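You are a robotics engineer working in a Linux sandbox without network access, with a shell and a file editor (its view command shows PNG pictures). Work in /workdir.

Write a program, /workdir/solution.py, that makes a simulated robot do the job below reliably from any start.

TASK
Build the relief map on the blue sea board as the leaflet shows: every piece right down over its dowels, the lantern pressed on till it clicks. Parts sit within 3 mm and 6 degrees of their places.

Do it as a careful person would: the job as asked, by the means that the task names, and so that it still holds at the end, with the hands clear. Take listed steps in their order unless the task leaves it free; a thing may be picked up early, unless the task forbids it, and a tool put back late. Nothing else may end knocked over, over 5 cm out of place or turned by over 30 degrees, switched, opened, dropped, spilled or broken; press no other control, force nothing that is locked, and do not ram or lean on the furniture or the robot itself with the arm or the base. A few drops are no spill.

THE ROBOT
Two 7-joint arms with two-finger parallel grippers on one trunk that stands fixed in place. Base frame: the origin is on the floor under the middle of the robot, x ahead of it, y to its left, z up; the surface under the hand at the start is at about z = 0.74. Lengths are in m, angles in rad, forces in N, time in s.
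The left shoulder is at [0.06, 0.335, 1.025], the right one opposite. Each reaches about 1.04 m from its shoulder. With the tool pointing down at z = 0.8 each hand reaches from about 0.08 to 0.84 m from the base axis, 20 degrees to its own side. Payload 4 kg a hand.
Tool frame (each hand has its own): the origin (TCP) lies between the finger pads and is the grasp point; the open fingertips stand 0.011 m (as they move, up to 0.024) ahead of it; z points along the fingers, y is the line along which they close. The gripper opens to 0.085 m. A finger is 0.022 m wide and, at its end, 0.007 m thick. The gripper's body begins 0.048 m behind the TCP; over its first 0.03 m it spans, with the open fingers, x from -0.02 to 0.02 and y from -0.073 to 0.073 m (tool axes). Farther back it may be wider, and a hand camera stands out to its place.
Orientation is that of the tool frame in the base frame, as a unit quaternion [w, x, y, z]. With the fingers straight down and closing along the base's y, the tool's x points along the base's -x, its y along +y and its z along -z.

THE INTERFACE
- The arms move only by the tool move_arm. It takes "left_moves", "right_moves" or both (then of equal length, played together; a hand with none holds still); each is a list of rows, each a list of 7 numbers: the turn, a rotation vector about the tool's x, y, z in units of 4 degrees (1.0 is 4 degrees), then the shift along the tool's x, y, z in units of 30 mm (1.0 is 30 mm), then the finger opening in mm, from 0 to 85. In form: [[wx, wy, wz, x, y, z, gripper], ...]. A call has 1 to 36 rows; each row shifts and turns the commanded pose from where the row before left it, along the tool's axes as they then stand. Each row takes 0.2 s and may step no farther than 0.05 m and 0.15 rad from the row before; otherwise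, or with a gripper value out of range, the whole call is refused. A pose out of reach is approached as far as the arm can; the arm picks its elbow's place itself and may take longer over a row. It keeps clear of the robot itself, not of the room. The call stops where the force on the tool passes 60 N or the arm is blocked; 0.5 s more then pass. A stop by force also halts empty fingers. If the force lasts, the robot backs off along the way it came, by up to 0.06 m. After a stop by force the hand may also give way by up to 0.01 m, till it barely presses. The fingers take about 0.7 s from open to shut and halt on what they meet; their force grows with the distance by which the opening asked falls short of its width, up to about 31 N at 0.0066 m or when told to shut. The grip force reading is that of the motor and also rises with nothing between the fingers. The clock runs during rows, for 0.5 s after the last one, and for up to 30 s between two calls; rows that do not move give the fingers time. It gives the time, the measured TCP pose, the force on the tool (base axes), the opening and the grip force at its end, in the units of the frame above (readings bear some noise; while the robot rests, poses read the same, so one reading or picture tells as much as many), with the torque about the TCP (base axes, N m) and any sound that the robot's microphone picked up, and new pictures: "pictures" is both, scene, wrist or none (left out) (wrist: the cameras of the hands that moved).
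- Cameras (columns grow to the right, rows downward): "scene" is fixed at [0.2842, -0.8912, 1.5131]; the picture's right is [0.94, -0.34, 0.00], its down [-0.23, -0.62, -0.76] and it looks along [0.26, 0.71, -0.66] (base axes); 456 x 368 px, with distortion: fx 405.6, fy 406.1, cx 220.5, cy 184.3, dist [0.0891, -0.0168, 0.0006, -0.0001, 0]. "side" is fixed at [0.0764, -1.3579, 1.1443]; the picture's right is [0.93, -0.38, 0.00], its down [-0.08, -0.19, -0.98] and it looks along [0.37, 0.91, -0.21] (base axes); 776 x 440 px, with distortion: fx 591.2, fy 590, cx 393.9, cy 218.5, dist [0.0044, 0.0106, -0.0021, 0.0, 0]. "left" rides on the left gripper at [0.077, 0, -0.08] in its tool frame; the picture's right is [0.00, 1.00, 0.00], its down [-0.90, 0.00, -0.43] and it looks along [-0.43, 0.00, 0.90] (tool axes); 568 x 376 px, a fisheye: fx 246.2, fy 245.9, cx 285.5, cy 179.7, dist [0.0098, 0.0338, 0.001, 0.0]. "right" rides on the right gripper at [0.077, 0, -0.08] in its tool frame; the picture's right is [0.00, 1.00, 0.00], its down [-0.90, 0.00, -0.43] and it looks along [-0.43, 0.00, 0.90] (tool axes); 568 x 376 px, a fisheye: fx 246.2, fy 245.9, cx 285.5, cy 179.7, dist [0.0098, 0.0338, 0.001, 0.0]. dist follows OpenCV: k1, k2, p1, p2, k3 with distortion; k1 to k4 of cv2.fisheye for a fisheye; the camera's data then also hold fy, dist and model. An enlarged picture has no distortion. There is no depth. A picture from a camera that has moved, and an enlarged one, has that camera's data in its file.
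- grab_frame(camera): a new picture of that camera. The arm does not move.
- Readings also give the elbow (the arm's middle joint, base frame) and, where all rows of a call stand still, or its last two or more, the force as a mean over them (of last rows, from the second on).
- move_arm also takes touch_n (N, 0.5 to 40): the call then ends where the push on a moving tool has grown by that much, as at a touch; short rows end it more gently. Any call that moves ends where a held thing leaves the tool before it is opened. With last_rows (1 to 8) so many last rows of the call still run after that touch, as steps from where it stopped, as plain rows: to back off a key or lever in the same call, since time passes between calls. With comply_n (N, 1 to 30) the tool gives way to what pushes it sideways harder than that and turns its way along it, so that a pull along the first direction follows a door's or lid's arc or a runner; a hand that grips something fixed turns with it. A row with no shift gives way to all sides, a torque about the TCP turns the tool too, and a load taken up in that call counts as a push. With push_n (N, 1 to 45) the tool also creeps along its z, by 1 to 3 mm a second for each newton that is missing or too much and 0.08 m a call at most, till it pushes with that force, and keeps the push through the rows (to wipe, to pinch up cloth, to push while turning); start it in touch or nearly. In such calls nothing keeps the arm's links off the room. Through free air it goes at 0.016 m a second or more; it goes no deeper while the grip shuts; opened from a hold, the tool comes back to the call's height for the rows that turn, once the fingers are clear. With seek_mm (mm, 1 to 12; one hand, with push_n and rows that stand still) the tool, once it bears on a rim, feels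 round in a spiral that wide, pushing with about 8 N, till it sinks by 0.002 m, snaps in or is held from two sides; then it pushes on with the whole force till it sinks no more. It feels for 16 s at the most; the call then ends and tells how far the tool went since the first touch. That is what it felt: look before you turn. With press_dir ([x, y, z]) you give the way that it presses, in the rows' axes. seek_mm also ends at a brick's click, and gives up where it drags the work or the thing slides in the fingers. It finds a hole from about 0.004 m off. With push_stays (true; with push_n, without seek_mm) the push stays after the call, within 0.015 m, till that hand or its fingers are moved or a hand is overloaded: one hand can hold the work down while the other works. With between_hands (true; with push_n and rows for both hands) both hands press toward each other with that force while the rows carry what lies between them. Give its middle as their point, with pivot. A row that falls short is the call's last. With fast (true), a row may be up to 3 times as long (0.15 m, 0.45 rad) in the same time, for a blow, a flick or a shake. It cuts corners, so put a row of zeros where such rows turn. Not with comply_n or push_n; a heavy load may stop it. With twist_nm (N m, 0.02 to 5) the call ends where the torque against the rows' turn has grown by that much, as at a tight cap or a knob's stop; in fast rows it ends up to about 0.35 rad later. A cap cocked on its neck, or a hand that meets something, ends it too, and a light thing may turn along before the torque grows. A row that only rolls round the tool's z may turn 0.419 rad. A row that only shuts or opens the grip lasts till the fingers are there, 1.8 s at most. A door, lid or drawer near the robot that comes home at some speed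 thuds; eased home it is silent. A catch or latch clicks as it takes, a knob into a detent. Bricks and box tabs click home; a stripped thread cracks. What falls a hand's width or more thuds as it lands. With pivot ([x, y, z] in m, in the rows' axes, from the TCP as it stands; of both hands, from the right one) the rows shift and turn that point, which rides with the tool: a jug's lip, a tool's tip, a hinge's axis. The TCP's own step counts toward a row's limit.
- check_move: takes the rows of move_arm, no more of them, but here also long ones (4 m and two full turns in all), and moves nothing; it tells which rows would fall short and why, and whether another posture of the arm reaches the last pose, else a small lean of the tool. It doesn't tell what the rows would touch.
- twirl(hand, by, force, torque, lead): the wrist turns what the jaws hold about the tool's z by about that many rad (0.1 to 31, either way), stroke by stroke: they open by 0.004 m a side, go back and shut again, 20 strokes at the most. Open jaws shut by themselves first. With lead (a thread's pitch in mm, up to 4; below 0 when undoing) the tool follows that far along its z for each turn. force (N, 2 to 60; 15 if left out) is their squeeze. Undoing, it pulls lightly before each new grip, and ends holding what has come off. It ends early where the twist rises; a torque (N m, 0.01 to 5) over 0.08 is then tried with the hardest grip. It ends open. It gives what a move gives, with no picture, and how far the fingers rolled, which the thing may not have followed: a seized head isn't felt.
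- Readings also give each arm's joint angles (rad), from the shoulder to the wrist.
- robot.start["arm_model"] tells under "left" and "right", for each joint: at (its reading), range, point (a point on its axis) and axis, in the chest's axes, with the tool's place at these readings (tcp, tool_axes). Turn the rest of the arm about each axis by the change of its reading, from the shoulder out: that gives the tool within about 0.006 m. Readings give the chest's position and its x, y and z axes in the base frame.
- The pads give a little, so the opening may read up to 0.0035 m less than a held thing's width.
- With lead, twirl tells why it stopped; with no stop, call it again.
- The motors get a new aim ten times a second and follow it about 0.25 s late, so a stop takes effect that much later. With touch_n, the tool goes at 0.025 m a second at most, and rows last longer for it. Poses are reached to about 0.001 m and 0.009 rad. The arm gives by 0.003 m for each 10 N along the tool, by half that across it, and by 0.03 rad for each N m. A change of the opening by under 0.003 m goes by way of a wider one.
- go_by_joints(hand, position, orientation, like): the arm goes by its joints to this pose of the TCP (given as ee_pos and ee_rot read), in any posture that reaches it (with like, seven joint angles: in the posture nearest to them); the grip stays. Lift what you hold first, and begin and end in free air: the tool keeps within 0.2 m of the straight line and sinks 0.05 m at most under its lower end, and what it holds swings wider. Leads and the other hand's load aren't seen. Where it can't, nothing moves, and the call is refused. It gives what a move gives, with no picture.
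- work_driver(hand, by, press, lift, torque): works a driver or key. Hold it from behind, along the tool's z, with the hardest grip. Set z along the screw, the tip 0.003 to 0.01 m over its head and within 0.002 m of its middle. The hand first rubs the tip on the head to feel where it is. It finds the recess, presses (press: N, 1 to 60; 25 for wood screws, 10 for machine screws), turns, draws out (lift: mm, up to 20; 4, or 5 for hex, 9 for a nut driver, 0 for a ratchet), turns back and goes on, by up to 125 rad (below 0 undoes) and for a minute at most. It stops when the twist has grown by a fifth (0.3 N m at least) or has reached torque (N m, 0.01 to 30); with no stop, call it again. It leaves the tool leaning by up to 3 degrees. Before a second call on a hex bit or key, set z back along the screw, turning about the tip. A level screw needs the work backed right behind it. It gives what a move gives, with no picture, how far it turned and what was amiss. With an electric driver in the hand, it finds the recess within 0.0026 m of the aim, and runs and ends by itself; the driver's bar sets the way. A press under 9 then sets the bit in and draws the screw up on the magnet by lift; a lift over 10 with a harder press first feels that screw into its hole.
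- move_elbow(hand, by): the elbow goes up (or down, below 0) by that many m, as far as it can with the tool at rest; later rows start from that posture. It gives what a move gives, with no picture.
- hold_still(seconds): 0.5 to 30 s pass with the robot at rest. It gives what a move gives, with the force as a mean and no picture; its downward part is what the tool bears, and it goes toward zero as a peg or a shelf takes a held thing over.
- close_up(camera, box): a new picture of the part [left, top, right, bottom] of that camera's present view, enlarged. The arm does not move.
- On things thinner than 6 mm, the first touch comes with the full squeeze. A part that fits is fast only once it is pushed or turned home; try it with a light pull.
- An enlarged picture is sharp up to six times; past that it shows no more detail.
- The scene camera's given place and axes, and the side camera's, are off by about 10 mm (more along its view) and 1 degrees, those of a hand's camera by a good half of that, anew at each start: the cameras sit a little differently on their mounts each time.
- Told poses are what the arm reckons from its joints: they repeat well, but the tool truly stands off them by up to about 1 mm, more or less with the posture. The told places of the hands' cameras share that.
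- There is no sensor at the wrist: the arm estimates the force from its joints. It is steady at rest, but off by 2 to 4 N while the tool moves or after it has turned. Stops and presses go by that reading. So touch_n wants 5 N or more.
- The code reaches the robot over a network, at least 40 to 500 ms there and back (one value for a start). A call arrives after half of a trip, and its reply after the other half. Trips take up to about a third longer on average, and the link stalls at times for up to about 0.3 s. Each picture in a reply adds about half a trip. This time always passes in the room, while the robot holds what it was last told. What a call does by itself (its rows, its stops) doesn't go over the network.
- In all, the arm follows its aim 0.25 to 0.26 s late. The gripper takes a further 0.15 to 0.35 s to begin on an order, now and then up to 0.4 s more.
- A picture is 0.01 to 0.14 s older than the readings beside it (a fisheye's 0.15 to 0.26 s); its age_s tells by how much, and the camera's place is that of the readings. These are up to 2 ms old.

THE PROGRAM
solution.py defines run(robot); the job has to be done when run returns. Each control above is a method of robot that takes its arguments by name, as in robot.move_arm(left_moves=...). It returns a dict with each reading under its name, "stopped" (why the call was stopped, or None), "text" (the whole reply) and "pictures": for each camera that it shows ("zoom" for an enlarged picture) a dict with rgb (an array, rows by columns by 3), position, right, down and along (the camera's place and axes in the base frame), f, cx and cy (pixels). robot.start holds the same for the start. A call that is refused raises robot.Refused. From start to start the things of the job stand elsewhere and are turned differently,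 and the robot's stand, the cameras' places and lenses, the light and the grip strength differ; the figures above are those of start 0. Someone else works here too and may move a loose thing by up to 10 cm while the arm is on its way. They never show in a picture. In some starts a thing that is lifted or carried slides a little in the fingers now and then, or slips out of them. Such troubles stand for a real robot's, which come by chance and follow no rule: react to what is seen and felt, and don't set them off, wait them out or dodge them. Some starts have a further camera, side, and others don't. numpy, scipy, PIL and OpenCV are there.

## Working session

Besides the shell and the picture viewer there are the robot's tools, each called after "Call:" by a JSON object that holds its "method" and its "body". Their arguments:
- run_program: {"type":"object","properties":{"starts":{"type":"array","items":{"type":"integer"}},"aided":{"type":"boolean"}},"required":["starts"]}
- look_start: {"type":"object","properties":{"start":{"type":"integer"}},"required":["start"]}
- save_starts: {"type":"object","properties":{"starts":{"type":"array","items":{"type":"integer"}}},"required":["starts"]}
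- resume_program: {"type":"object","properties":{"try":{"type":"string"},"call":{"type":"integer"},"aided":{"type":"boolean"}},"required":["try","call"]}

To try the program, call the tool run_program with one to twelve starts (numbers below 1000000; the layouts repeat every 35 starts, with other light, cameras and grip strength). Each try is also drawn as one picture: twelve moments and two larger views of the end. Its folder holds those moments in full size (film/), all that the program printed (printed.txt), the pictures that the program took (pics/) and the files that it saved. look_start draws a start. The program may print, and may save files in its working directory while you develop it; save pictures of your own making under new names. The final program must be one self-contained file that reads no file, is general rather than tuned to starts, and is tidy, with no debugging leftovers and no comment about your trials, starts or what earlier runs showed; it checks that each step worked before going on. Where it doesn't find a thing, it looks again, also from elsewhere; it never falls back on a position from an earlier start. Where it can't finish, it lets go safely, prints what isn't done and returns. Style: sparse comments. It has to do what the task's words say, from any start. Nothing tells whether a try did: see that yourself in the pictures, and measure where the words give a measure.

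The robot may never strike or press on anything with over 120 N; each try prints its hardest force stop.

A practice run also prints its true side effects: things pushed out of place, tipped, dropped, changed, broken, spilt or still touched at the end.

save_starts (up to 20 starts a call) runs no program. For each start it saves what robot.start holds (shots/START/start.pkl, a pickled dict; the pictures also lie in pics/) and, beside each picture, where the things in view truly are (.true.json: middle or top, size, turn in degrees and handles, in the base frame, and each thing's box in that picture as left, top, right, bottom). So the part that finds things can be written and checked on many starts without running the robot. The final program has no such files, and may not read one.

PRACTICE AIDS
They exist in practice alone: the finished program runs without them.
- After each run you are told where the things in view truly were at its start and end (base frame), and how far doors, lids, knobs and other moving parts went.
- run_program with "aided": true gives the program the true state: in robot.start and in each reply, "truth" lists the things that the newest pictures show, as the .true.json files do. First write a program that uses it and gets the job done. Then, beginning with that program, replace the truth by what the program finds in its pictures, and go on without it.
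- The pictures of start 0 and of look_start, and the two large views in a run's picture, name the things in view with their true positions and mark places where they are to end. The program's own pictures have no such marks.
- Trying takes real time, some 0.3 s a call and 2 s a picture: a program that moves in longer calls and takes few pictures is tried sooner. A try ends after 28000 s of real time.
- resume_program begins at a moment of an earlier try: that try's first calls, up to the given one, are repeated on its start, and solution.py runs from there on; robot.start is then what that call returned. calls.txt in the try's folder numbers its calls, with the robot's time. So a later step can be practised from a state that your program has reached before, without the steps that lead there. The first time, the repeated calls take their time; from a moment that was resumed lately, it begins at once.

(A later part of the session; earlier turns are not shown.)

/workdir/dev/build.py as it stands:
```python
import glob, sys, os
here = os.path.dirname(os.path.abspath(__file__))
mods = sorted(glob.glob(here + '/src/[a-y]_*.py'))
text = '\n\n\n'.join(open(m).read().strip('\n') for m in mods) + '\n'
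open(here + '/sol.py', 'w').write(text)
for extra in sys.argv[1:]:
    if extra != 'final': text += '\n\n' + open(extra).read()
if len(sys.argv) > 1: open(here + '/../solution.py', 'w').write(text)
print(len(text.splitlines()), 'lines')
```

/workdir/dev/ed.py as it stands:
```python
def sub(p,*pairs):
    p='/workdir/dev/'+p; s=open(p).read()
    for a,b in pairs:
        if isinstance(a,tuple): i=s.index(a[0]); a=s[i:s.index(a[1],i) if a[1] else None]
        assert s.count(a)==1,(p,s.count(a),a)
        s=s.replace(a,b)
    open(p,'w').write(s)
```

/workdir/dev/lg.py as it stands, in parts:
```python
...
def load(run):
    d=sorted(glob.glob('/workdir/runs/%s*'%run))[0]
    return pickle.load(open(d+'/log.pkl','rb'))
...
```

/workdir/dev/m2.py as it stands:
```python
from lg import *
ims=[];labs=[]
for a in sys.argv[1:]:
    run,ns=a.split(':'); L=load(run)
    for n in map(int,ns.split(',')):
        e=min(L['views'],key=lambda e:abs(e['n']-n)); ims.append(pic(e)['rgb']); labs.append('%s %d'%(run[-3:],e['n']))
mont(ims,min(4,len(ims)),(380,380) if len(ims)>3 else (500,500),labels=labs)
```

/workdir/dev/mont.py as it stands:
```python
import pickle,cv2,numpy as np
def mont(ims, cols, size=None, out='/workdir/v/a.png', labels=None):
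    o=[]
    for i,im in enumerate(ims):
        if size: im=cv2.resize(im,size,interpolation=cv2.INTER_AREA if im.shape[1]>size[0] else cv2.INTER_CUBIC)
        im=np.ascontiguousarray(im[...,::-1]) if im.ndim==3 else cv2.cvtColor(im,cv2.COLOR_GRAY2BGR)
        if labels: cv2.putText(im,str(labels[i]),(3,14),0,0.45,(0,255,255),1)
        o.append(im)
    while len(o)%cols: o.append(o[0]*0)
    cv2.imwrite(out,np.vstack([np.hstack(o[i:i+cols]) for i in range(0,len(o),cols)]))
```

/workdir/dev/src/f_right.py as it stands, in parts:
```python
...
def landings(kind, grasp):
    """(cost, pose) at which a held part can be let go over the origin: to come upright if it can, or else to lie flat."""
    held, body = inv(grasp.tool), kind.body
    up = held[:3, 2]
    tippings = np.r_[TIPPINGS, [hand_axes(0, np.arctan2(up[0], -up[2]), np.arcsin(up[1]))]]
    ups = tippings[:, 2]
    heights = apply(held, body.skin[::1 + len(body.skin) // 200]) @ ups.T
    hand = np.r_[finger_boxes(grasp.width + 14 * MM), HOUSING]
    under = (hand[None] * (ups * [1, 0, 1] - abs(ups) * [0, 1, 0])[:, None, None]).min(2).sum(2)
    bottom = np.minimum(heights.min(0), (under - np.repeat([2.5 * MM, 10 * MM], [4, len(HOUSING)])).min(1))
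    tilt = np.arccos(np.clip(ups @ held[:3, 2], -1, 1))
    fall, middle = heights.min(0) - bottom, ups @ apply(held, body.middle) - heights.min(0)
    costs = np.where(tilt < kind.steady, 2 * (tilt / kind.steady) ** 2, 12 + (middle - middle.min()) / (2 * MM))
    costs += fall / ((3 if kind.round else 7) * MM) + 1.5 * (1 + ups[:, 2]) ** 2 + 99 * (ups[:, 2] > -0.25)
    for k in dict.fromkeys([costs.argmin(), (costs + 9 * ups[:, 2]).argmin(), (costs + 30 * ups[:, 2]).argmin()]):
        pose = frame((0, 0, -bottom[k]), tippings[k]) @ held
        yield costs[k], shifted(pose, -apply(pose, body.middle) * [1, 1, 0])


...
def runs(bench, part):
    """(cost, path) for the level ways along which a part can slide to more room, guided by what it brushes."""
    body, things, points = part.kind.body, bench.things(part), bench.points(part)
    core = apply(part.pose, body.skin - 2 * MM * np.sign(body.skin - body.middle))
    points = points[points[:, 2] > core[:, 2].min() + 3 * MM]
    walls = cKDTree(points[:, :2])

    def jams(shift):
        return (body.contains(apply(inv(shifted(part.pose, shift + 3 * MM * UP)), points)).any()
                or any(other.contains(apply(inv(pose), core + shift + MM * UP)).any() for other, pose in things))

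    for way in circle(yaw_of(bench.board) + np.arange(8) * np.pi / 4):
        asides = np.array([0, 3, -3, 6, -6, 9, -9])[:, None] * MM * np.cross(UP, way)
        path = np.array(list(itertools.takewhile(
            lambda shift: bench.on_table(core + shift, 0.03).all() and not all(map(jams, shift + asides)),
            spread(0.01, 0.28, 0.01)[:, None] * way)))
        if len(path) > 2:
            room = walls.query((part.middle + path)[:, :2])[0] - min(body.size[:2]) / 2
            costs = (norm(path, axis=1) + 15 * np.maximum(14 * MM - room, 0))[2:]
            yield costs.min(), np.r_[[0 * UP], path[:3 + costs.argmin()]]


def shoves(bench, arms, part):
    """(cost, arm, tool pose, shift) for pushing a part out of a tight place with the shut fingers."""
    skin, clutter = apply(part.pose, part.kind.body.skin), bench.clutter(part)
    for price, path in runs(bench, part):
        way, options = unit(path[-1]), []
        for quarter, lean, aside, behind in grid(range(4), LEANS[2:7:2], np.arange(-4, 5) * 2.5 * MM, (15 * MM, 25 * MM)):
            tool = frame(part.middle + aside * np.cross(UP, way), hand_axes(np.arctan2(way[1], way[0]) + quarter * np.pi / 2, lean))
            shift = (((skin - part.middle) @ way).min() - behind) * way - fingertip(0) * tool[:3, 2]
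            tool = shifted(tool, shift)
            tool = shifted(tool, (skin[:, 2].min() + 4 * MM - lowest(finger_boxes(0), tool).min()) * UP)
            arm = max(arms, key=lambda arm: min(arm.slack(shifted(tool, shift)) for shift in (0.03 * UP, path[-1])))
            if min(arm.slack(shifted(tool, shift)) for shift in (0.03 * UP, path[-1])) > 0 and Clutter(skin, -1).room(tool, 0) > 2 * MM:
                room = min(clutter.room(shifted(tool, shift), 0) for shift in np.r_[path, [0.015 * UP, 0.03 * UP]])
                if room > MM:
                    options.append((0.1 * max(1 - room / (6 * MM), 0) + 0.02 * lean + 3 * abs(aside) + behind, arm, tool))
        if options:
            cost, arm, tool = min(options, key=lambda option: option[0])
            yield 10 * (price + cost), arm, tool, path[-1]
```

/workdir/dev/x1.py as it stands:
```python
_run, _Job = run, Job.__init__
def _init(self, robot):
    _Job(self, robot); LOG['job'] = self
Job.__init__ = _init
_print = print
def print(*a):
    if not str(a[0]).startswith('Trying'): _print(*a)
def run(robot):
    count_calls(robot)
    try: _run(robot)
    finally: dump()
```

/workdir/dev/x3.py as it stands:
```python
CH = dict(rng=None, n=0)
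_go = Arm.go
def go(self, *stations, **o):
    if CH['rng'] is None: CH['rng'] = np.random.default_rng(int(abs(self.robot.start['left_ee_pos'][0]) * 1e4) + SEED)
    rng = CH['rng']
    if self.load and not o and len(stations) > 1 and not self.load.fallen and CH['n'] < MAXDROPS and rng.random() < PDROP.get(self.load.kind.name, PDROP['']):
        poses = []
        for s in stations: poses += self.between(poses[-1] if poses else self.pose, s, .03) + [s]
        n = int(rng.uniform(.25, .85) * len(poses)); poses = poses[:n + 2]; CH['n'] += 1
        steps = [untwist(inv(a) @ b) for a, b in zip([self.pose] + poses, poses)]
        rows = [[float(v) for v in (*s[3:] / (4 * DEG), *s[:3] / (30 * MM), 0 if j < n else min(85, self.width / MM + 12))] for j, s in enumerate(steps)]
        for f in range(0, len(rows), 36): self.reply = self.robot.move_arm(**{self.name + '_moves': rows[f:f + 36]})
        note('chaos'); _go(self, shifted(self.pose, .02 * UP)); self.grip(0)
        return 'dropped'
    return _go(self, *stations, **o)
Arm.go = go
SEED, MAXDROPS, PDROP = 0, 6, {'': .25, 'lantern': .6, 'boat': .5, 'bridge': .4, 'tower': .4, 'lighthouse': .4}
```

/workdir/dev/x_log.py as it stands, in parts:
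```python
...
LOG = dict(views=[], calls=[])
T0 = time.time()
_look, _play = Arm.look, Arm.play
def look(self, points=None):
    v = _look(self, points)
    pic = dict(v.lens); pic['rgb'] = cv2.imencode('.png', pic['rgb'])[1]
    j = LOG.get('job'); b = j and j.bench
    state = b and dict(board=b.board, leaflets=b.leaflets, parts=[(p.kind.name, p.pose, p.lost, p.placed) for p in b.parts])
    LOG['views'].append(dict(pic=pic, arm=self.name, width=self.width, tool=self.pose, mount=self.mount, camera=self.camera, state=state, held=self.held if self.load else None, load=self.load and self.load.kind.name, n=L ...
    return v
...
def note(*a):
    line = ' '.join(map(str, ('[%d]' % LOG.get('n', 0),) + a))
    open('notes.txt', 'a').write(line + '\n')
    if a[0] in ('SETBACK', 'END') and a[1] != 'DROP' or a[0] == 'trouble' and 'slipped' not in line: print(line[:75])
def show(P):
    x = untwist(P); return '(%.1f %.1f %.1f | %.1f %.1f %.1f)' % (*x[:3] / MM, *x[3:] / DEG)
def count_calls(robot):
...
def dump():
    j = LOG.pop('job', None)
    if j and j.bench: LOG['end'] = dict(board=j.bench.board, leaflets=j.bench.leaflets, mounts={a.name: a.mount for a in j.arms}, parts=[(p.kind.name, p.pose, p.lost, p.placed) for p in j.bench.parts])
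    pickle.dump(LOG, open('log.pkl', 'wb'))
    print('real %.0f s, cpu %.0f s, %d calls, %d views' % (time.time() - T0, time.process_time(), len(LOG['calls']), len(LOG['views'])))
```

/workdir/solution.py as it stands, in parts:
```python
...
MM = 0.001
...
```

```bash
cd /workdir/dev; export OMP_NUM_THREADS=1 OPENBLAS_NUM_THREADS=1; cat > /tmp/e1.py <<'E'
from ed import sub
sub('src/f_right.py',('np.arcsin(up[1]))]]','np.arctan2(up[1], norm(up[::2])))]]'),('(15 * MM, 25 * MM)):','np.array([11, 16, 25]) * MM):'),
('norm(path, axis=1) + 15 * np','norm(path, axis=1) + 30 * np'),('3 * abs(aside) + behind','3 * abs(aside) + abs(behind - 0.018)'))
sub('x_log.py',("'slipped' not in line: print(line[:75])","'slipped' not in line:\n        LOG['said'] = LOG.get('said', 0) + 1\n        if LOG['said'] < 5: print(line[:70])"),
("    v = _look(self, points)\n","    if time.time() - T0 > 2500: raise TimeoutError\n    v = _look(self, points)\n"))
sub('x1.py',("    finally: dump()","    except TimeoutError: _print('cut by the practice time cap')\n    finally: dump()"))
sub('x3.py',("and CH['n'] < MAXDROPS","and CH['n'] < MAXDROPS and id(self.load) not in CH"),("rng.uniform(.25, .85)","rng.uniform(.35, .92)"),("CH['n'] += 1","CH['n'] += 1; CH[id(self.load)] = 1"),
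(("SEED, MAXDROPS",None),"SEED, MAXDROPS, PDROP = 1, 5, {'': .15, 'tree': .2, 'lantern': .6, 'boat': .3, 'bridge': .3, 'tower': .4, 'lighthouse': .4}\n"))
E
PYTHONPATH=. python /tmp/e1.py; python build.py x_log.py x1.py x3.py; python -c "import ast;ast.parse(open('../solution.py').read())"
```

```text
2133 lines
```

Call:
{"method": "run_program", "body": {"starts": [7,11,16,17,19,21,22,23]}}

```text
start 7: the program ran to its end; ended at 768 s after 277 calls; force stops 0; side effects: none; picture: runs/016_start7/film.png
truly, at the start (base frame, m): long beach layer middle [0.506, 0.18, 0.746], turned 5.0 degrees; middle beach layer middle [0.424, 0.349, 0.746], turned 43.0 degrees; short beach layer middle [0.398, -0.111, 0.746], turned 92.0 degrees; long grass layer middle [0.677, 0.266, 0.746], turned 1.0 degrees; short grass layer middle [0.726, -0.315, 0.746], turned -112.0 degrees; rock layer middle [0.544, -0.274, 0.746], turned 138.0 degrees; long hill layer middle [0.745, 0.414, 0.746], turned 101.0 degrees; short hill layer middle [0.592, -0.575, 0.746], turned -15.0 degrees; snow layer middle [0.618, 0.355, 0.746], turned 153.0 degrees; model tree middle [0.567, -0.348, 0.762], turned 171.0 degrees; model tree middle [0.876, -0.321, 0.762], turned -76.0 degrees; model tree middle [0.661, -0.402, 0.762], turned -146.0 degrees; model tree middle [0.735, -0.423, 0.762], turned -166.0 degrees; castle tower middle [0.797, -0.299, 0.761], turned 26.0 degrees; model lighthouse middle [0.334, -0.414, 0.768], turned -83.0 degrees; model bridge middle [0.655, -0.311, 0.751], turned 80.0 degrees
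truly, at the end (base frame, m): long beach layer middle [0.679, -0.032, 0.766], turned -90.0 degrees; middle beach layer middle [0.593, 0.04, 0.766], turned -90.0 degrees; short beach layer middle [0.593, -0.103, 0.766], turned -90.0 degrees; long grass layer middle [0.679, -0.031, 0.778], turned -90.0 degrees; short grass layer middle [0.593, 0.025, 0.778], turned -90.0 degrees; rock layer middle [0.593, -0.084, 0.778], turned -90.0 degrees; long hill layer middle [0.679, -0.041, 0.79], turned -90.0 degrees; short hill layer middle [0.593, 0.025, 0.79], turned -90.0 degrees; snow layer middle [0.679, -0.04, 0.802], turned -90.0 degrees; model tree middle [0.679, 0.032, 0.806], turned -155.0 degrees; model tree middle [0.594, 0.011, 0.818], turned -32.0 degrees; model tree middle [0.593, 0.084, 0.794], turned -97.0 degrees; model tree middle [0.679, 0.07, 0.794], turned -131.0 degrees; castle tower middle [0.679, -0.056, 0.829], turned 41.0 degrees; model lighthouse middle [0.593, -0.095, 0.812], turned -40.0 degrees; model bridge middle [0.636, -0.136, 0.783], turned 180.0 degrees
The relief map is built.
real 1221 s, cpu 83 s, 184 calls, 88 views

start 11: the program ran to its end; ended at 1702 s after 669 calls; force stops 0; side effects: rl lantern is still touched; picture: runs/016_start11/film.png
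truly, at the start (base frame, m): long beach layer middle [0.579, 0.222, 0.746], turned -177.0 degrees; middle beach layer middle [0.441, 0.4, 0.746], turned -140.0 degrees; short beach layer middle [0.577, -0.193, 0.746], turned -168.0 degrees; long grass layer middle [0.685, 0.316, 0.746], turned 13.0 degrees; short grass layer middle [0.52, -0.304, 0.746], turned -153.0 degrees; rock layer middle [0.643, -0.283, 0.746], turned -86.0 degrees; long hill layer middle [0.617, 0.522, 0.746], turned -158.0 degrees; short hill layer middle [0.413, -0.512, 0.746], turned 103.0 degrees; snow layer middle [0.556, 0.319, 0.746], turned 91.0 degrees; model tree middle [0.391, 0.003, 0.762], turned 2.0 degrees; model tree middle [0.333, -0.4, 0.762], turned 171.0 degrees; model tree middle [0.398, -0.239, 0.762], turned 20.0 degrees; model tree middle [0.5, -0.493, 0.762], turned -17.0 degrees; castle tower middle [0.559, -0.401, 0.761], turned -114.0 degrees; model lighthouse middle [0.881, -0.402, 0.768], turned 98.0 degrees; model bridge middle [0.714, -0.44, 0.751], turned 85.0 degrees
truly, at the end (base frame, m): long beach layer middle [0.679, 0.019, 0.766], turned -90.0 degrees; middle beach layer middle [0.593, 0.09, 0.766], turned -90.0 degrees; short beach layer middle [0.593, -0.052, 0.766], turned -90.0 degrees; long grass layer middle [0.679, 0.021, 0.778], turned -90.0 degrees; short grass layer middle [0.592, 0.076, 0.778], turned -90.0 degrees; rock layer middle [0.593, -0.033, 0.778], turned -90.0 degrees; long hill layer middle [0.679, 0.011, 0.79], turned -90.0 degrees; short hill layer middle [0.593, 0.076, 0.79], turned -90.0 degrees; snow layer middle [0.68, 0.012, 0.802], turned -90.0 degrees; model tree middle [0.679, 0.082, 0.806], turned 21.0 degrees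; model tree middle [0.593, 0.061, 0.818], turned 162.0 degrees; model tree middle [0.679, 0.121, 0.794], turned 54.0 degrees; model tree middle [0.593, 0.134, 0.794], turned 34.0 degrees; castle tower middle [0.679, -0.006, 0.829], turned -83.0 degrees; model lighthouse middle [0.594, -0.044, 0.812], turned 158.0 degrees; model bridge middle [0.637, -0.086, 0.783], turned -180.0 degrees
[264] trouble the lantern is not where it was
[275] trouble the grip missed the lantern
[298] trouble the lantern is not to be seen
[320] trouble the lantern is not to be seen
cut by the practice time cap
real 2524 s, cpu 256 s, 398 calls, 266 views

start 16: the program ran to its end; ended at 372 s after 125 calls; force stops 0; side effects: none; picture: runs/016_start16/film.png
truly, at the start (base frame, m): long beach layer middle [0.658, 0.328, 0.746], turned 175.0 degrees; middle beach layer middle [0.537, 0.466, 0.746], turned 100.0 degrees; short beach layer middle [0.674, -0.134, 0.746], turned -5.0 degrees; long grass layer middle [0.675, 0.418, 0.746], turned -7.0 degrees; short grass layer middle [0.547, -0.116, 0.746], turned -96.0 degrees; rock layer middle [0.815, -0.313, 0.746], turned -149.0 degrees; long hill layer middle [0.875, 0.517, 0.746], turned -90.0 degrees; short hill layer middle [0.642, -0.403, 0.746], turned -7.0 degrees; snow layer middle [0.435, 0.05, 0.746], turned 93.0 degrees; model tree middle [0.559, -0.211, 0.762], turned 64.0 degrees; model tree middle [0.708, -0.326, 0.762], turned 136.0 degrees; model tree middle [0.419, -0.122, 0.762], turned -6.0 degrees; model tree middle [0.474, -0.189, 0.762], turned 22.0 degrees; castle tower middle [0.479, -0.338, 0.761], turned 82.0 degrees; model lighthouse middle [0.363, -0.046, 0.768], turned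 -125.0 degrees; model bridge middle [0.691, -0.22, 0.751], turned -179.0 degrees
truly, at the end (base frame, m): long beach layer middle [0.658, 0.328, 0.746], turned 175.0 degrees; middle beach layer middle [0.537, 0.466, 0.746], turned 100.0 degrees; short beach layer middle [0.379, 0.157, 0.746], turned -136.0 degrees; long grass layer middle [0.675, 0.418, 0.746], turned -7.0 degrees; short grass layer middle [0.547, -0.115, 0.746], turned -96.0 degrees; rock layer middle [0.815, -0.313, 0.746], turned -149.0 degrees; long hill layer middle [0.875, 0.517, 0.746], turned -90.0 degrees; short hill layer middle [0.642, -0.403, 0.746], turned -7.0 degrees; snow layer middle [0.435, 0.05, 0.746], turned 93.0 degrees; model tree middle [0.226, -0.335, 0.753], turned 107.0 degrees; model tree middle [0.708, -0.326, 0.762], turned 136.0 degrees; model tree middle [0.419, -0.122, 0.762], turned -6.0 degrees; model tree middle [0.474, -0.189, 0.762], turned 22.0 degrees; castle tower middle [0.479, -0.338, 0.761], turned 82.0 degrees; model lighthouse middle [0.363, -0.046, 0.768], turned -125.0 degrees; model bridge middle [0.691, -0.22, 0.751], turned -179.0 degrees
[64] trouble the grip missed the short beach
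[113] trouble the board is not where it was
Stopping: the board is not to be seen.
Not done: short beach, middle beach, long beach, rock, short grass, long grass, short hill, long hill, boat, snow, bridge, lighthouse, tower, tree, tree, tree, tree, lantern
real 620 s, cpu 90 s, 69 calls, 47 views

start 17: the program ran to its end; ended at 1313 s after 498 calls; force stops 0; side effects: none; picture: runs/016_start17/film.png
truly, at the start (base frame, m): long beach layer middle [0.628, 0.242, 0.746], turned -179.0 degrees; middle beach layer middle [0.531, 0.514, 0.746], turned 88.0 degrees; short beach layer middle [0.325, -0.04, 0.746], turned 108.0 degrees; long grass layer middle [0.648, 0.49, 0.746], turned -89.0 degrees; short grass layer middle [0.4, -0.382, 0.746], turned 18.0 degrees; rock layer middle [0.678, -0.281, 0.746], turned -172.0 degrees; long hill layer middle [0.37, 0.282, 0.746], turned -119.0 degrees; short hill layer middle [0.757, -0.309, 0.746], turned 102.0 degrees; snow layer middle [0.862, 0.322, 0.746], turned 154.0 degrees; model tree middle [0.44, -0.238, 0.762], turned -1.0 degrees; model tree middle [0.924, -0.263, 0.762], turned 29.0 degrees; model tree middle [0.375, -0.461, 0.762], turned -17.0 degrees; model tree middle [0.566, -0.414, 0.762], turned -6.0 degrees; castle tower middle [0.516, -0.254, 0.761], turned 142.0 degrees; model lighthouse middle [0.521, -0.203, 0.768], turned -92.0 degrees; model bridge middle [0.644, -0.187, 0.751], turned 13.0 degrees
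truly, at the end (base frame, m): long beach layer middle [0.679, 0.017, 0.766], turned -90.0 degrees; middle beach layer middle [0.594, 0.09, 0.766], turned -90.0 degrees; short beach layer middle [0.593, -0.052, 0.766], turned -90.0 degrees; long grass layer middle [0.679, 0.019, 0.778], turned -90.0 degrees; short grass layer middle [0.592, 0.076, 0.778], turned -90.0 degrees; rock layer middle [0.593, -0.033, 0.778], turned -90.0 degrees; long hill layer middle [0.679, 0.009, 0.79], turned -90.0 degrees; short hill layer middle [0.593, 0.075, 0.79], turned -90.0 degrees; snow layer middle [0.68, 0.011, 0.802], turned -90.0 degrees; model tree middle [0.679, 0.12, 0.794], turned -57.0 degrees; model tree middle [0.594, 0.061, 0.818], turned 88.0 degrees; model tree middle [0.593, 0.134, 0.794], turned -17.0 degrees; model tree middle [0.679, 0.081, 0.806], turned -169.0 degrees; castle tower middle [0.68, -0.007, 0.829], turned 146.0 degrees; model lighthouse middle [0.593, -0.045, 0.812], turned -88.0 degrees; model bridge middle [0.636, -0.087, 0.783], turned 0.0 degrees
[263] trouble the lighthouse is not to be seen
[289] trouble the lighthouse is not to be seen
[321] trouble the lighthouse is not to be seen
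The relief map is built.
real 2010 s, cpu 238 s, 320 calls, 170 views

start 19: the program ran to its end; ended at 1107 s after 407 calls; force stops 0; side effects: none; picture: runs/016_start19/film.png
truly, at the start (base frame, m): long beach layer middle [0.659, 0.32, 0.746], turned -180.0 degrees; middle beach layer middle [0.704, 0.628, 0.746], turned 108.0 degrees; short beach layer middle [0.639, -0.094, 0.746], turned 177.0 degrees; long grass layer middle [0.68, 0.409, 0.746], turned -5.0 degrees; short grass layer middle [0.459, -0.035, 0.746], turned 96.0 degrees; rock layer middle [0.903, -0.073, 0.746], turned 75.0 degrees; long hill layer middle [0.895, 0.478, 0.746], turned -69.0 degrees; short hill layer middle [0.473, -0.224, 0.746], turned -38.0 degrees; snow layer middle [0.413, 0.328, 0.746], turned 35.0 degrees; model tree middle [0.632, -0.395, 0.762], turned -142.0 degrees; model tree middle [0.806, -0.07, 0.762], turned 139.0 degrees; model tree middle [0.398, -0.237, 0.762], turned -36.0 degrees; model tree middle [0.656, -0.291, 0.762], turned -19.0 degrees; castle tower middle [0.776, -0.205, 0.761], turned -56.0 degrees; model lighthouse middle [0.531, -0.091, 0.768], turned -132.0 degrees; model bridge middle [0.606, -0.174, 0.751], turned -174.0 degrees
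truly, at the end (base frame, m): long beach layer middle [0.729, 0.117, 0.766], turned -90.0 degrees; middle beach layer middle [0.643, 0.189, 0.766], turned -90.0 degrees; short beach layer middle [0.643, 0.047, 0.766], turned -90.0 degrees; long grass layer middle [0.729, 0.119, 0.778], turned -90.0 degrees; short grass layer middle [0.642, 0.175, 0.778], turned -90.0 degrees; rock layer middle [0.643, 0.066, 0.778], turned -90.0 degrees; long hill layer middle [0.729, 0.11, 0.79], turned -90.0 degrees; short hill layer middle [0.643, 0.175, 0.79], turned -90.0 degrees; snow layer middle [0.73, 0.11, 0.802], turned -90.0 degrees; model tree middle [0.643, 0.233, 0.794], turned -180.0 degrees; model tree middle [0.73, 0.182, 0.806], turned -39.0 degrees; model tree middle [0.729, 0.22, 0.794], turned 9.0 degrees; model tree middle [0.643, 0.161, 0.818], turned 34.0 degrees; castle tower middle [0.73, 0.094, 0.829], turned -27.0 degrees; model lighthouse middle [0.643, 0.055, 0.812], turned -115.0 degrees; model bridge middle [0.686, 0.013, 0.783], turned 180.0 degrees
[316] trouble there is no room round the tree
The relief map is built.
real 1703 s, cpu 172 s, 273 calls, 126 views

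start 21: the program ran to its end; ended at 1808 s after 661 calls; force stops 0; side effects: none; picture: runs/016_start21/film.png
truly, at the start (base frame, m): long beach layer middle [0.643, 0.282, 0.746], turned 176.0 degrees; middle beach layer middle [0.628, 0.558, 0.746], turned 28.0 degrees; short beach layer middle [0.44, -0.474, 0.746], turned -14.0 degrees; long grass layer middle [0.745, 0.384, 0.746], turned -10.0 degrees; short grass layer middle [0.604, -0.369, 0.746], turned 77.0 degrees; rock layer middle [0.701, -0.219, 0.746], turned 175.0 degrees; long hill layer middle [0.778, 0.513, 0.746], turned -132.0 degrees; short hill layer middle [0.72, -0.324, 0.746], turned 45.0 degrees; snow layer middle [0.403, 0.39, 0.746], turned -13.0 degrees; model tree middle [0.5, -0.283, 0.762], turned -139.0 degrees; model tree middle [0.81, -0.2, 0.762], turned -19.0 degrees; model tree middle [0.395, -0.055, 0.762], turned -8.0 degrees; model tree middle [0.824, -0.397, 0.762], turned 51.0 degrees; castle tower middle [0.568, -0.218, 0.761], turned 154.0 degrees; model lighthouse middle [0.636, -0.125, 0.768], turned 159.0 degrees; model bridge middle [0.798, -0.144, 0.751], turned 10.0 degrees
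truly, at the end (base frame, m): long beach layer middle [0.679, 0.067, 0.766], turned -90.0 degrees; middle beach layer middle [0.594, 0.14, 0.766], turned -90.0 degrees; short beach layer middle [0.593, -0.003, 0.766], turned -90.0 degrees; long grass layer middle [0.679, 0.069, 0.778], turned -90.0 degrees; short grass layer middle [0.593, 0.125, 0.778], turned -90.0 degrees; rock layer middle [0.593, 0.016, 0.778], turned -90.0 degrees; long hill layer middle [0.679, 0.059, 0.79], turned -90.0 degrees; short hill layer middle [0.593, 0.125, 0.79], turned -90.0 degrees; snow layer middle [0.679, 0.061, 0.802], turned -90.0 degrees; model tree middle [0.5, -0.283, 0.762], turned -139.0 degrees; model tree middle [0.81, -0.2, 0.762], turned -19.0 degrees; model tree middle [0.395, -0.055, 0.762], turned -8.0 degrees; model tree middle [0.824, -0.397, 0.762], turned 51.0 degrees; castle tower middle [0.675, 0.026, 0.829], turned 178.0 degrees; model lighthouse middle [0.593, 0.006, 0.812], turned -174.0 degrees; model bridge middle [0.636, -0.036, 0.783], turned 0.0 degrees
[38] trouble the short beach has been moved
[187] trouble the tower is not where it was
[275] trouble the tower is not to be seen
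[316] trouble the tower is not where it was
cut by the practice time cap
real 2507 s, cpu 279 s, 368 calls, 283 views

start 22: the program ran to its end; ended at 1742 s after 674 calls; force stops 0; side effects: none; picture: runs/016_start22/film.png
truly, at the start (base frame, m): long beach layer middle [0.678, 0.331, 0.746], turned 176.0 degrees; middle beach layer middle [0.431, 0.505, 0.746], turned 21.0 degrees; short beach layer middle [0.601, -0.142, 0.746], turned 92.0 degrees; long grass layer middle [0.727, 0.42, 0.746], turned 0.0 degrees; short grass layer middle [0.494, 0.195, 0.746], turned -158.0 degrees; rock layer middle [0.728, -0.102, 0.746], turned -75.0 degrees; long hill layer middle [0.683, 0.561, 0.746], turned 67.0 degrees; short hill layer middle [0.673, -0.375, 0.746], turned 84.0 degrees; snow layer middle [0.392, 0.28, 0.746], turned -127.0 degrees; model tree middle [0.586, -0.253, 0.762], turned -104.0 degrees; model tree middle [0.822, -0.242, 0.762], turned -112.0 degrees; model tree middle [0.362, -0.25, 0.762], turned 49.0 degrees; model tree middle [0.663, -0.082, 0.762], turned -8.0 degrees; castle tower middle [0.944, -0.17, 0.761], turned -117.0 degrees; model lighthouse middle [0.731, -0.458, 0.768], turned -59.0 degrees; model bridge middle [0.742, -0.221, 0.751], turned -85.0 degrees
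truly, at the end (base frame, m): long beach layer middle [0.729, 0.118, 0.766], turned -90.0 degrees; middle beach layer middle [0.644, 0.189, 0.766], turned -90.0 degrees; short beach layer middle [0.643, 0.048, 0.766], turned -90.0 degrees; long grass layer middle [0.729, 0.119, 0.778], turned -90.0 degrees; short grass layer middle [0.643, 0.175, 0.778], turned -90.0 degrees; rock layer middle [0.643, 0.067, 0.778], turned -91.0 degrees; long hill layer middle [0.729, 0.11, 0.79], turned -90.0 degrees; short hill layer middle [0.643, 0.174, 0.79], turned -90.0 degrees; snow layer middle [0.73, 0.111, 0.802], turned -90.0 degrees; model tree middle [0.644, 0.234, 0.794], turned 92.0 degrees; model tree middle [0.643, 0.161, 0.818], turned -82.0 degrees; model tree middle [0.729, 0.219, 0.794], turned 109.0 degrees; model tree middle [0.73, 0.182, 0.806], turned -54.0 degrees; castle tower middle [0.729, 0.094, 0.829], turned -178.0 degrees; model lighthouse middle [0.644, 0.056, 0.812], turned -20.0 degrees; model bridge middle [0.686, 0.014, 0.783], turned 180.0 degrees
[85] trouble the middle beach has been moved
[283] trouble the tower is not where it was
[404] trouble the lantern is not to be seen
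[414] trouble the lantern is not where it was
cut by the practice time cap
real 2508 s, cpu 240 s, 402 calls, 261 views

start 23: the program ran to its end; ended at 448 s after 153 calls; force stops 0; side effects: none; picture: runs/016_start23/film.png
truly, at the start (base frame, m): long beach layer middle [0.522, 0.288, 0.746], turned 180.0 degrees; middle beach layer middle [0.494, 0.468, 0.746], turned -89.0 degrees; short beach layer middle [0.387, -0.021, 0.746], turned -60.0 degrees; long grass layer middle [0.772, 0.336, 0.746], turned 11.0 degrees; short grass layer middle [0.556, -0.196, 0.746], turned -37.0 degrees; rock layer middle [0.588, -0.384, 0.746], turned 42.0 degrees; long hill layer middle [0.692, 0.515, 0.746], turned -102.0 degrees; short hill layer middle [0.68, -0.141, 0.746], turned -6.0 degrees; snow layer middle [0.368, 0.121, 0.746], turned -155.0 degrees; model tree middle [0.667, -0.283, 0.762], turned -70.0 degrees; model tree middle [0.77, -0.207, 0.762], turned 169.0 degrees; model tree middle [0.744, -0.385, 0.762], turned 113.0 degrees; model tree middle [0.757, -0.128, 0.762], turned -178.0 degrees; castle tower middle [0.458, -0.225, 0.761], turned -5.0 degrees; model lighthouse middle [0.537, -0.119, 0.768], turned 132.0 degrees; model bridge middle [0.803, -0.276, 0.751], turned -13.0 degrees
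truly, at the end (base frame, m): long beach layer middle [0.679, 0.068, 0.766], turned -90.0 degrees; middle beach layer middle [0.593, 0.139, 0.766], turned -90.0 degrees; short beach layer middle [0.593, -0.002, 0.766], turned -90.0 degrees; long grass layer middle [0.679, 0.07, 0.778], turned -90.0 degrees; short grass layer middle [0.592, 0.126, 0.778], turned -91.0 degrees; rock layer middle [0.592, 0.016, 0.778], turned -90.0 degrees; long hill layer middle [0.692, 0.515, 0.746], turned -102.0 degrees; short hill layer middle [0.644, -0.013, 0.774], turned -61.0 degrees; snow layer middle [0.368, 0.121, 0.746], turned -155.0 degrees; model tree middle [0.667, -0.283, 0.762], turned -70.0 degrees; model tree middle [0.77, -0.207, 0.762], turned 169.0 degrees; model tree middle [0.744, -0.385, 0.762], turned 113.0 degrees; model tree middle [0.757, -0.128, 0.762], turned -178.0 degrees; castle tower middle [0.458, -0.225, 0.761], turned -5.0 degrees; model lighthouse middle [0.537, -0.119, 0.768], turned 132.0 degrees; model bridge middle [0.803, -0.276, 0.751], turned -13.0 degrees
[149] trouble there is nowhere to set the short hill down
Stopping: there is nowhere to set the short hill down.
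Not done: short hill, long hill, boat, snow, bridge, lighthouse, tower, tree, tree, tree, tree, lantern
real 802 s, cpu 88 s, 96 calls, 51 views
```

```bash
cd /workdir/runs; cut -c1-160 016_start16/notes.txt | sed -n '1,200p' | grep -v riddle; echo; tail -22 016_start23/notes.txt | cut -c1-160
```

```text
[10] calibration 4 0.49458509490656355 [618.07 119.73 759.23]
[12] leaflet (93.8 154.9 -25.8 | 0.1 -0.1 -1.0) 0.7694117647058824 425
[29] calibration 8 0.5736672536927628 [617.9  119.71 757.66]
[41] missing []
[41] == short beach
[41] plan 0.0 direct
[44] take left lean 20 roll 0 moved (1.1 0.6 -0.8 | 0.0 -0.0 -0.1)
[46] width 53.9 of 53.6 (1.2 0.7 -0.2 | 0.3 0.2 -0.1) [-1.1 -0.4 -0.3] None
[47] chaos
[49] SETBACK DROP short beach [0.59 0.05 0.85] 103.0 False
[50] trouble the short beach slipped out
[56] examine short beach [0.61 0.03 0.76] 0.99 439 [0.61 0.04 0.78] tilt 52
[56] rescue 3.8
[60] take right lean -26 roll 30 moved (-1.1 -0.9 -1.5 | 0.3 0.1 0.2)
[62] width 12.3 of 44.0 (0.3 -1.4 -1.2 | 0.2 0.2 -0.4) [2.6 1.9 1.3] None
[64] trouble the grip missed the short beach
[70] examine short beach [0.62 0.03 0.76] 0.99 338 [0.61 0.03 0.77] tilt 179
[70] rescue 4.4
[73] take right lean 60 roll 0 moved (-1.2 0.1 0.9 | -0.0 0.1 -0.1)
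[75] width 58.3 of 53.6 (-0.0 -2.0 0.5 | 0.1 -0.0 -0.3) [-3.9 -2.6  2.5] None
[75] lay down [ 0.38 -0.37  0.79] lean -55 roll 0 tilt 65
[78]   hold 0.96 118 (-3.1 2.0 4.2 | 6.4 -19.4 -6.9)
[78] lay down [0.44 0.37 0.75] lean 40 roll -0 tilt 175
[81] put down [0.44 0.36 0.77] (1.0 0.1 0.4 | 0.3 0.1 0.0)
[90] examine short beach [0.44 0.36 0.76] 1.00 353 [0.44 0.37 0.74] tilt 180
[90] rescue 3.8
[93] take left lean 60 roll -0 moved (-0.7 0.0 -1.0 | -0.0 -0.1 0.0)
[95] width 53.9 of 53.6 (-0.3 0.1 -0.1 | -0.2 0.1 0.0) [-1.6 -0.8 -0.9] None
[95] lay down [0.44 0.36 0.79] lean -55 roll 0 tilt 65
[98]   hold 0.95 147 (-0.5 -0.2 0.3 | -0.2 -0.0 -0.1)
[99] put down [0.44 0.34 0.79] (-0.7 0.1 -0.8 | 0.3 -0.5 0.0)
[107] examine short beach [0.44 0.33 0.76] 1.00 371 [0.44 0.34 0.74] tilt 0
[107] plan 0.0 direct
[109] take left lean 20 roll -0 moved (-0.3 -0.1 0.3 | 0.0 0.0 -0.1)
[111] width 53.9 of 53.6 (0.0 -0.0 -0.7 | -0.0 -0.1 -0.2) [-0.4 -0.5 -0.9] None
[113]   hold 1.00 147 (0.3 -0.1 0.1 | 0.0 0.0 -0.0)
[113]   board 0.00 81 (0.0 0.0 0.0 | 0.0 0.0 0.0)
[113] trouble the board is not where it was
[113] lay down [0.38 0.16 0.74] lean 20 roll 0 tilt 0
[115]   hold 1.00 147 (-0.0 -0.0 0.1 | 0.0 0.0 0.0)
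[116] put down [0.38 0.16 0.76] (0.2 -0.0 -0.5 | 0.1 0.2 0.0)
[120] check board 0.01 635 (-0.8 -0.3 -0.0 | -0.0 0.0 0.0)
[122] check board 0.05 636 (0.5 -0.8 0.0 | 0.0 -0.0 0.1)
[124] check board 0.04 633 (1.9 -0.2 0.0 | -0.0 -0.0 -0.0)

[111]   hold 0.92 190 (0.3 -0.2 -0.5 | -0.6 -0.2 -0.5)
[112] put down [0.47 0.41 0.83] (0.3 -0.3 -0.1 | -0.0 -0.1 -0.1)
[121] examine long grass [0.49 0.36 0.76] 0.96 465 [0.49 0.36 0.75] tilt 0
[121] plan 0.3 direct
[123] take left lean 0 roll -0 moved (-0.8 0.1 0.4 | 0.0 -0.1 0.1)
[125] width 48.1 of 47.5 (-0.5 0.5 -0.8 | 0.0 0.2 -0.0) [ 1.4  0.3 -0.2] None
[127]   hold 0.90 186 (0.3 -0.3 0.0 | -0.0 -0.2 -0.2)
[127]   board 0.91 81 (-0.8 0.5 0.2 | 0.0 -0.1 -0.0)
[128]   off (1.0 -1.1 48.0 | -0.4 0.2 -0.2) down None (0.7 -0.1 0.6 | 0.3 -0.1 -0.2) [-2.   1.3  1.6]
[131]   set long grass 0.92 179 (0.8 0.1 0.6 | -0.1 -0.2 -0.4) board 0.99 123 (-0.6 0.4 0.3 | 0.1 0.0 0.0)
[131] == short hill
[131] plan 0.0 direct
[133] take left lean 20 roll 0 moved (0.1 1.6 0.6 | 0.0 0.0 0.1)
[135] width 31.9 of 32.1 (-0.0 -0.8 0.2 | 0.4 -0.0 -0.1) [-0.1  0.6  0. ] None
[136] chaos
[138] SETBACK DROP short hill [0.64 0.   0.86] 375.6 False
[139] trouble the short hill slipped out
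[145] examine short hill [ 0.65 -0.02  0.76] 0.99 256 [ 0.64 -0.01  0.77] tilt 21
[145] rescue 3.5
[147] take left lean 10 roll 0 moved (-0.2 -0.2 -0.3 | 0.2 0.1 -0.1)
[149] width 64.4 of 64.6 (-0.5 -0.9 -0.7 | 0.1 -0.4 0.3) [-1.9 -0.2  4.8] None
[149] trouble there is nowhere to set the short hill down
```

```bash
cd /workdir/dev; export OMP_NUM_THREADS=1 OPENBLAS_NUM_THREADS=1; python m2.py 016_start16:54,56,60,68,70,73,78,113,120,122,124,88; grep -n "" ../runs/016_start16/calls.txt | sed -n '73,80p' | cut -c1-200; python - <<'E'
from lg import *
L=load('016_start16')
for c in L['calls']:
    if 125<c['t']<215: print(c['arm'],c['n'],'%.0f'%c['t'],c['goal'][:3,3],c['pose'][:3,3],c['goal'][:3,2],c['r'],[l for l in c['text'].split('\n') if 'heard' in l or 'force' in l and c['arm'] in l and 'wrist' in l])
E
```

```text
73:73 183.8 s close_up
74:74 187.4 s move_arm
75:75 193.2 s move_arm
76:76 202.5 s move_arm
77:77 205.9 s move_arm
78:78 206.0 s close_up
79:79 215.4 s move_arm
80:80 219.6 s move_arm
left 23 130 [0.4  0.61 1.02] [0.4  0.61 1.02] [ 0.  0. -1.] None ['left_wrist_force: [-1.1, -0.7, 0.5]']
right 39 140 [0.62 0.06 0.85] [0.62 0.06 0.85] [-0.36  0.56 -0.75] None ['right_wrist_force: [1.4, -1.5, -1.0]']
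right 12 143 [0.62 0.07 0.8 ] [0.62 0.07 0.8 ] [-0.36  0.56 -0.75] None ['right_wrist_force: [0.3, -0.3, 1.9]']
right 2 145 [0.62 0.07 0.8 ] [0.62 0.07 0.8 ] [-0.36  0.55 -0.75] None ['right_wrist_force: [2.6, 1.9, 1.3]']
right 2 147 [0.62 0.07 0.8 ] [0.62 0.07 0.8 ] [-0.35  0.55 -0.75] None ['right_wrist_force: [1.6, -0.2, 2.3]']
right 8 149 [0.62 0.06 0.85] [0.62 0.06 0.85] [-0.36  0.56 -0.75] None ['right_wrist_force: [-1.1, 0.4, 3.2]']
right 31 156 [0.49 0.15 0.91] [0.49 0.15 0.91] [ 0.45 -0.45 -0.77] None ['right_wrist_force: [-1.5, 1.0, 3.0]']
right 7 159 [0.54 0.1  0.88] [0.54 0.1  0.88] [ 0.35 -0.35 -0.87] None ['right_wrist_force: [-2.4, 0.9, 4.1]']
right 19 164 [0.62 0.02 0.92] [0.62 0.02 0.92] [-0.1   0.24 -0.97] None ['right_wrist_force: [0.1, -0.4, 1.3]']
right 41 184 [0.62 0.01 0.84] [0.62 0.01 0.84] [-0.1   0.86 -0.5 ] None ['right_wrist_force: [-0.6, -0.1, 0.7]']
right 12 187 [0.62 0.02 0.78] [0.62 0.02 0.78] [-0.1   0.86 -0.5 ] None ['right_wrist_force: [0.8, -0.6, 0.7]']
right 2 193 [0.62 0.02 0.78] [0.61 0.02 0.78] [-0.1   0.86 -0.51] None ['right_wrist_force: [-3.9, -2.6, 2.5]']
right 50 206 [ 0.4  -0.38  0.82] [ 0.4  -0.38  0.82] [-0.58  0.58 -0.57] None ['right_wrist_force: [2.1, 0.2, 0.3]']
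```

View /workdir/v/a.png

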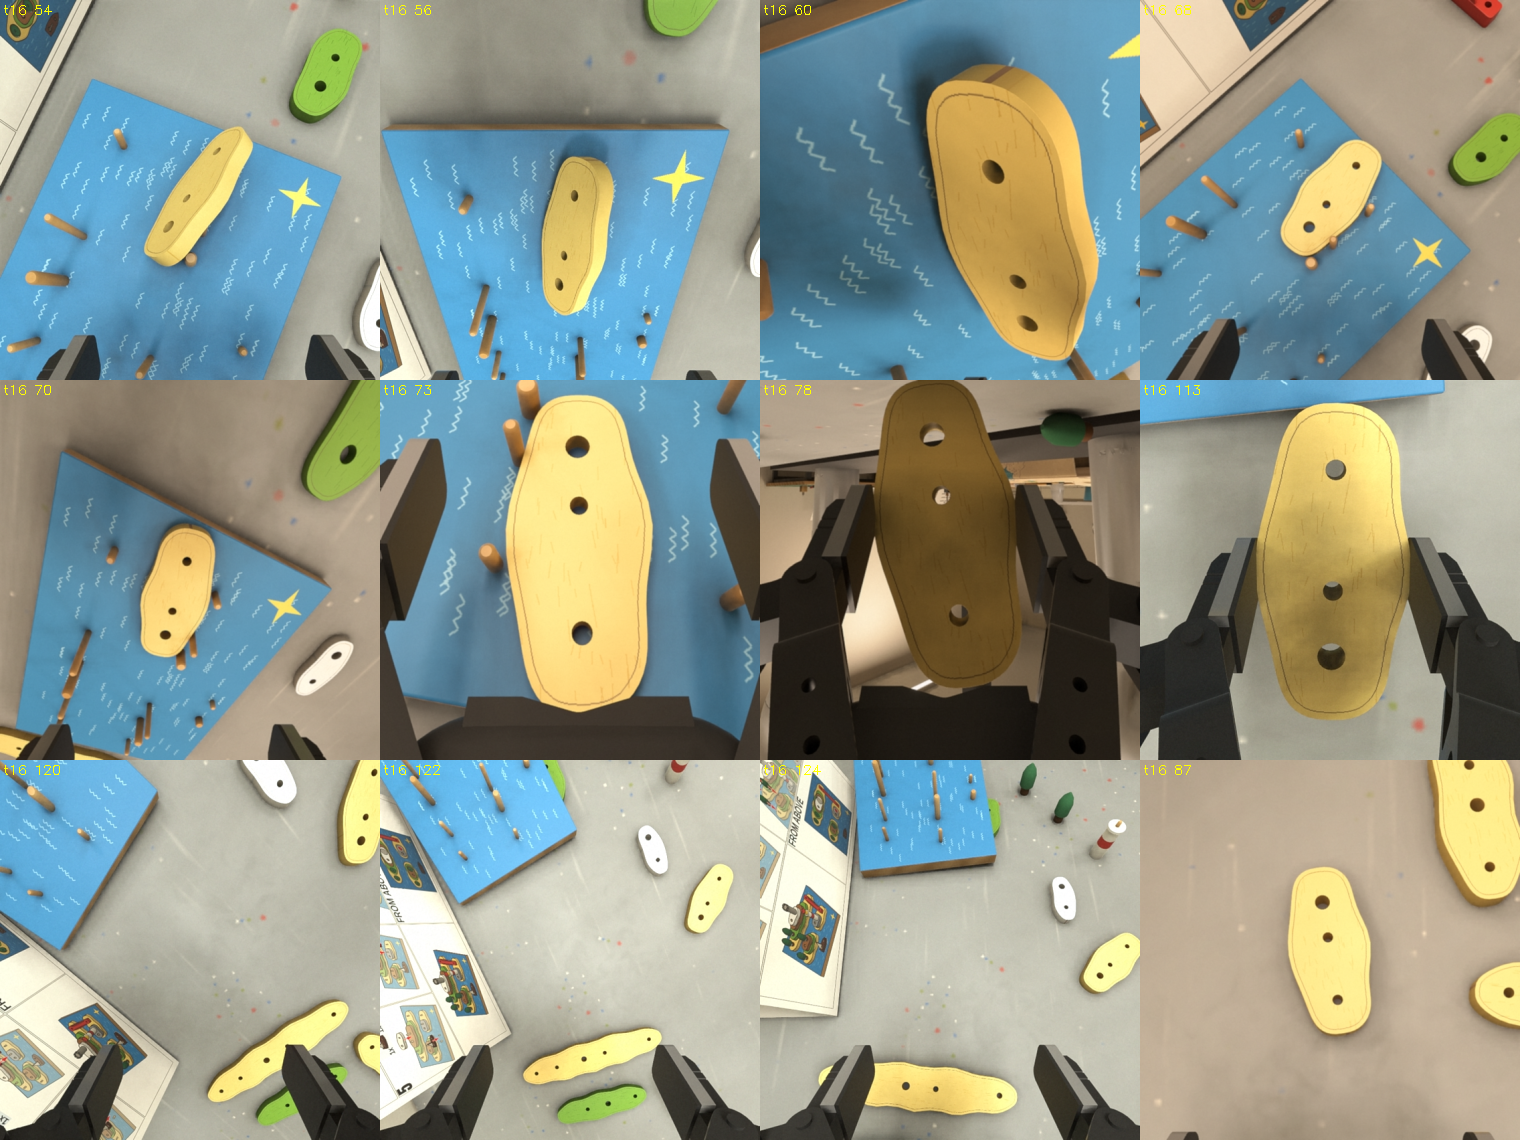

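```bash
cd /workdir/runs; f() { awk -v a=$2 -v b=$3 '{n=substr($1,2,length($1)-2)+0; if(n>=a&&n<=b)print}' $1/notes.txt | grep -v "riddle\|put down\|check board\|slipped out\|chaos" | cut -c1-130 | sed 's/examine /ex /'; }; f 016_start11 245 700 | awk '!/ ex / || $(NF-6)>0.5 || $(NF-7)>0.5 && $(NF-7)<1.01' | head -70
```

```text
[245]   off (1.8 0.3 15.6 | 0.8 0.9 -0.0) down None (0.2 0.4 0.3 | -0.0 0.2 -0.1) [-0.9  0.7  3.5]
[248]   set tree 0.95 57 (0.4 0.1 -0.1 | 0.2 0.2 -0.0) board 1.00 54 (-0.1 0.3 0.0 | -0.0 0.0 0.0)
[248] == lantern
[248] plan 2.7 direct
[250] take right lean 30 roll 0 moved (-0.2 -1.9 -0.1 | 0.0 -0.0 -0.0)
[252] width 18.7 of 19.0 (-0.2 0.1 -0.4 | -0.6 0.2 0.4) [-0.1 -1.2 -1. ] None
[255] SETBACK DROP lantern [ 0.71 -0.13  0.88] 665.4 False
[262] ex lantern [ 0.72 -0.13  0.76] 0.71 114 [ 0.74 -0.13  0.75] tilt 170
[262] rescue 14.9
[264] trouble the lantern is not where it was
[270] ex lantern [ 0.73 -0.16  0.77] 0.92 106 [ 0.74 -0.13  0.75] tilt 134
[270] rescue 15.2
[272] take right lean 10 roll -0 moved (0.2 0.0 0.5 | 0.4 -0.2 -0.0)
[273] width 36.7 of 19.0 (1.5 -0.1 -10.2 | 0.3 -0.3 0.1) [-0.9 -2.  -1.5] stopped in row 11 (right hand): the force on the tool ch
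[275] trouble the grip missed the lantern
[283] ex lantern [ 0.74 -0.13  0.76] 0.57 115 [ 0.74 -0.13  0.75] tilt 168
[298] trouble the lantern is not to be seen
[305] ex lantern [ 0.74 -0.13  0.76] 0.56 108 [ 0.74 -0.13  0.75] tilt 175
[320] trouble the lantern is not to be seen
[327] ex lantern [ 0.73 -0.16  0.77] 0.53 113 [ 0.74 -0.13  0.75] tilt 163
[342] trouble the lantern is not to be seen
[351] ex lantern [ 0.74 -0.13  0.76] 0.59 115 [ 0.74 -0.13  0.75] tilt 168
[366] trouble the lantern is not to be seen
[373] ex lantern [ 0.74 -0.13  0.76] 0.56 110 [ 0.74 -0.13  0.75] tilt 175
[388] trouble the lantern is not to be seen
[395] ex lantern [ 0.73 -0.16  0.77] 0.51 109 [ 0.74 -0.13  0.75] tilt 172
[410] trouble the lantern is not to be seen
[419] ex lantern [ 0.74 -0.13  0.76] 0.57 112 [ 0.74 -0.13  0.75] tilt 167
[434] trouble the lantern is not to be seen
[441] ex lantern [ 0.74 -0.13  0.76] 0.57 108 [ 0.74 -0.13  0.75] tilt 175
[456] trouble the lantern is not to be seen
[463] ex lantern [ 0.73 -0.16  0.77] 0.55 110 [ 0.74 -0.13  0.75] tilt 168
[478] trouble the lantern is not to be seen
[487] ex lantern [ 0.74 -0.13  0.76] 0.62 112 [ 0.74 -0.13  0.75] tilt 168
[502] trouble the lantern is not to be seen
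[509] ex lantern [ 0.74 -0.13  0.76] 0.55 110 [ 0.74 -0.13  0.75] tilt 174
[524] trouble the lantern is not to be seen
[531] ex lantern [ 0.73 -0.16  0.77] 0.56 113 [ 0.74 -0.13  0.75] tilt 163
[546] trouble the lantern is not to be seen
[555] ex lantern [ 0.74 -0.13  0.76] 0.63 112 [ 0.74 -0.13  0.75] tilt 168
[555] rescue 16.4
[557] trouble the lantern is not where it was
[563] ex lantern [ 0.74 -0.13  0.76] 0.41 147 [ 0.74 -0.13  0.75] tilt 8
[571] ex lantern [ 0.73 -0.16  0.77] 0.49 111 [ 0.74 -0.13  0.75] tilt 167
[582] trouble the lantern is not to be seen
[589] ex lantern [ 0.73 -0.15  0.77] 0.47 154 [ 0.74 -0.13  0.75] tilt 5
[593] ex lantern [ 0.74 -0.13  0.76] 0.42 121 [ 0.74 -0.14  0.77] tilt 173
[608] trouble the lantern is not to be seen
[617] ex lantern [ 0.74 -0.13  0.76] 0.56 114 [ 0.74 -0.13  0.75] tilt 169
[632] trouble the lantern is not to be seen
[639] ex lantern [ 0.74 -0.13  0.76] 0.46 143 [ 0.74 -0.13  0.75] tilt 85
[647] ex lantern [ 0.73 -0.16  0.77] 0.97 119 [ 0.74 -0.13  0.75] tilt 133
[647] rescue 16.2
[649] take right lean 20 roll -0 moved (0.2 0.2 0.5 | -0.3 1.0 -0.0)
[651] width 18.7 of 20.5 (-0.4 0.2 -0.3 | -0.3 -0.2 0.3) [ 1.  -2.  -0.1] None
[651] lay down [ 0.51 -0.32  0.75] lean -25 roll -0 tilt 90
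[653]   hold 0.92 48 (-0.9 0.5 0.4 | -6.6 10.4 3.6)
[653] lay down [ 0.45 -0.01  0.75] lean -20 roll 0 tilt 87
[663] ex lantern [ 0.44 -0.    0.77] 0.87 127 [ 0.44 -0.    0.75] tilt 84
[663] rescue 0.6
[665] take right lean -30 roll -0 moved (0.0 -0.3 0.6 | 0.1 -0.7 -0.0)
[667] width 18.7 of 19.0 (0.7 0.3 -0.4 | 0.0 0.1 -0.3) [ 0.1 -1.2  3.3] None
[667] lay down [ 0.44 -0.    0.74] lean 55 roll 0 tilt 0
```

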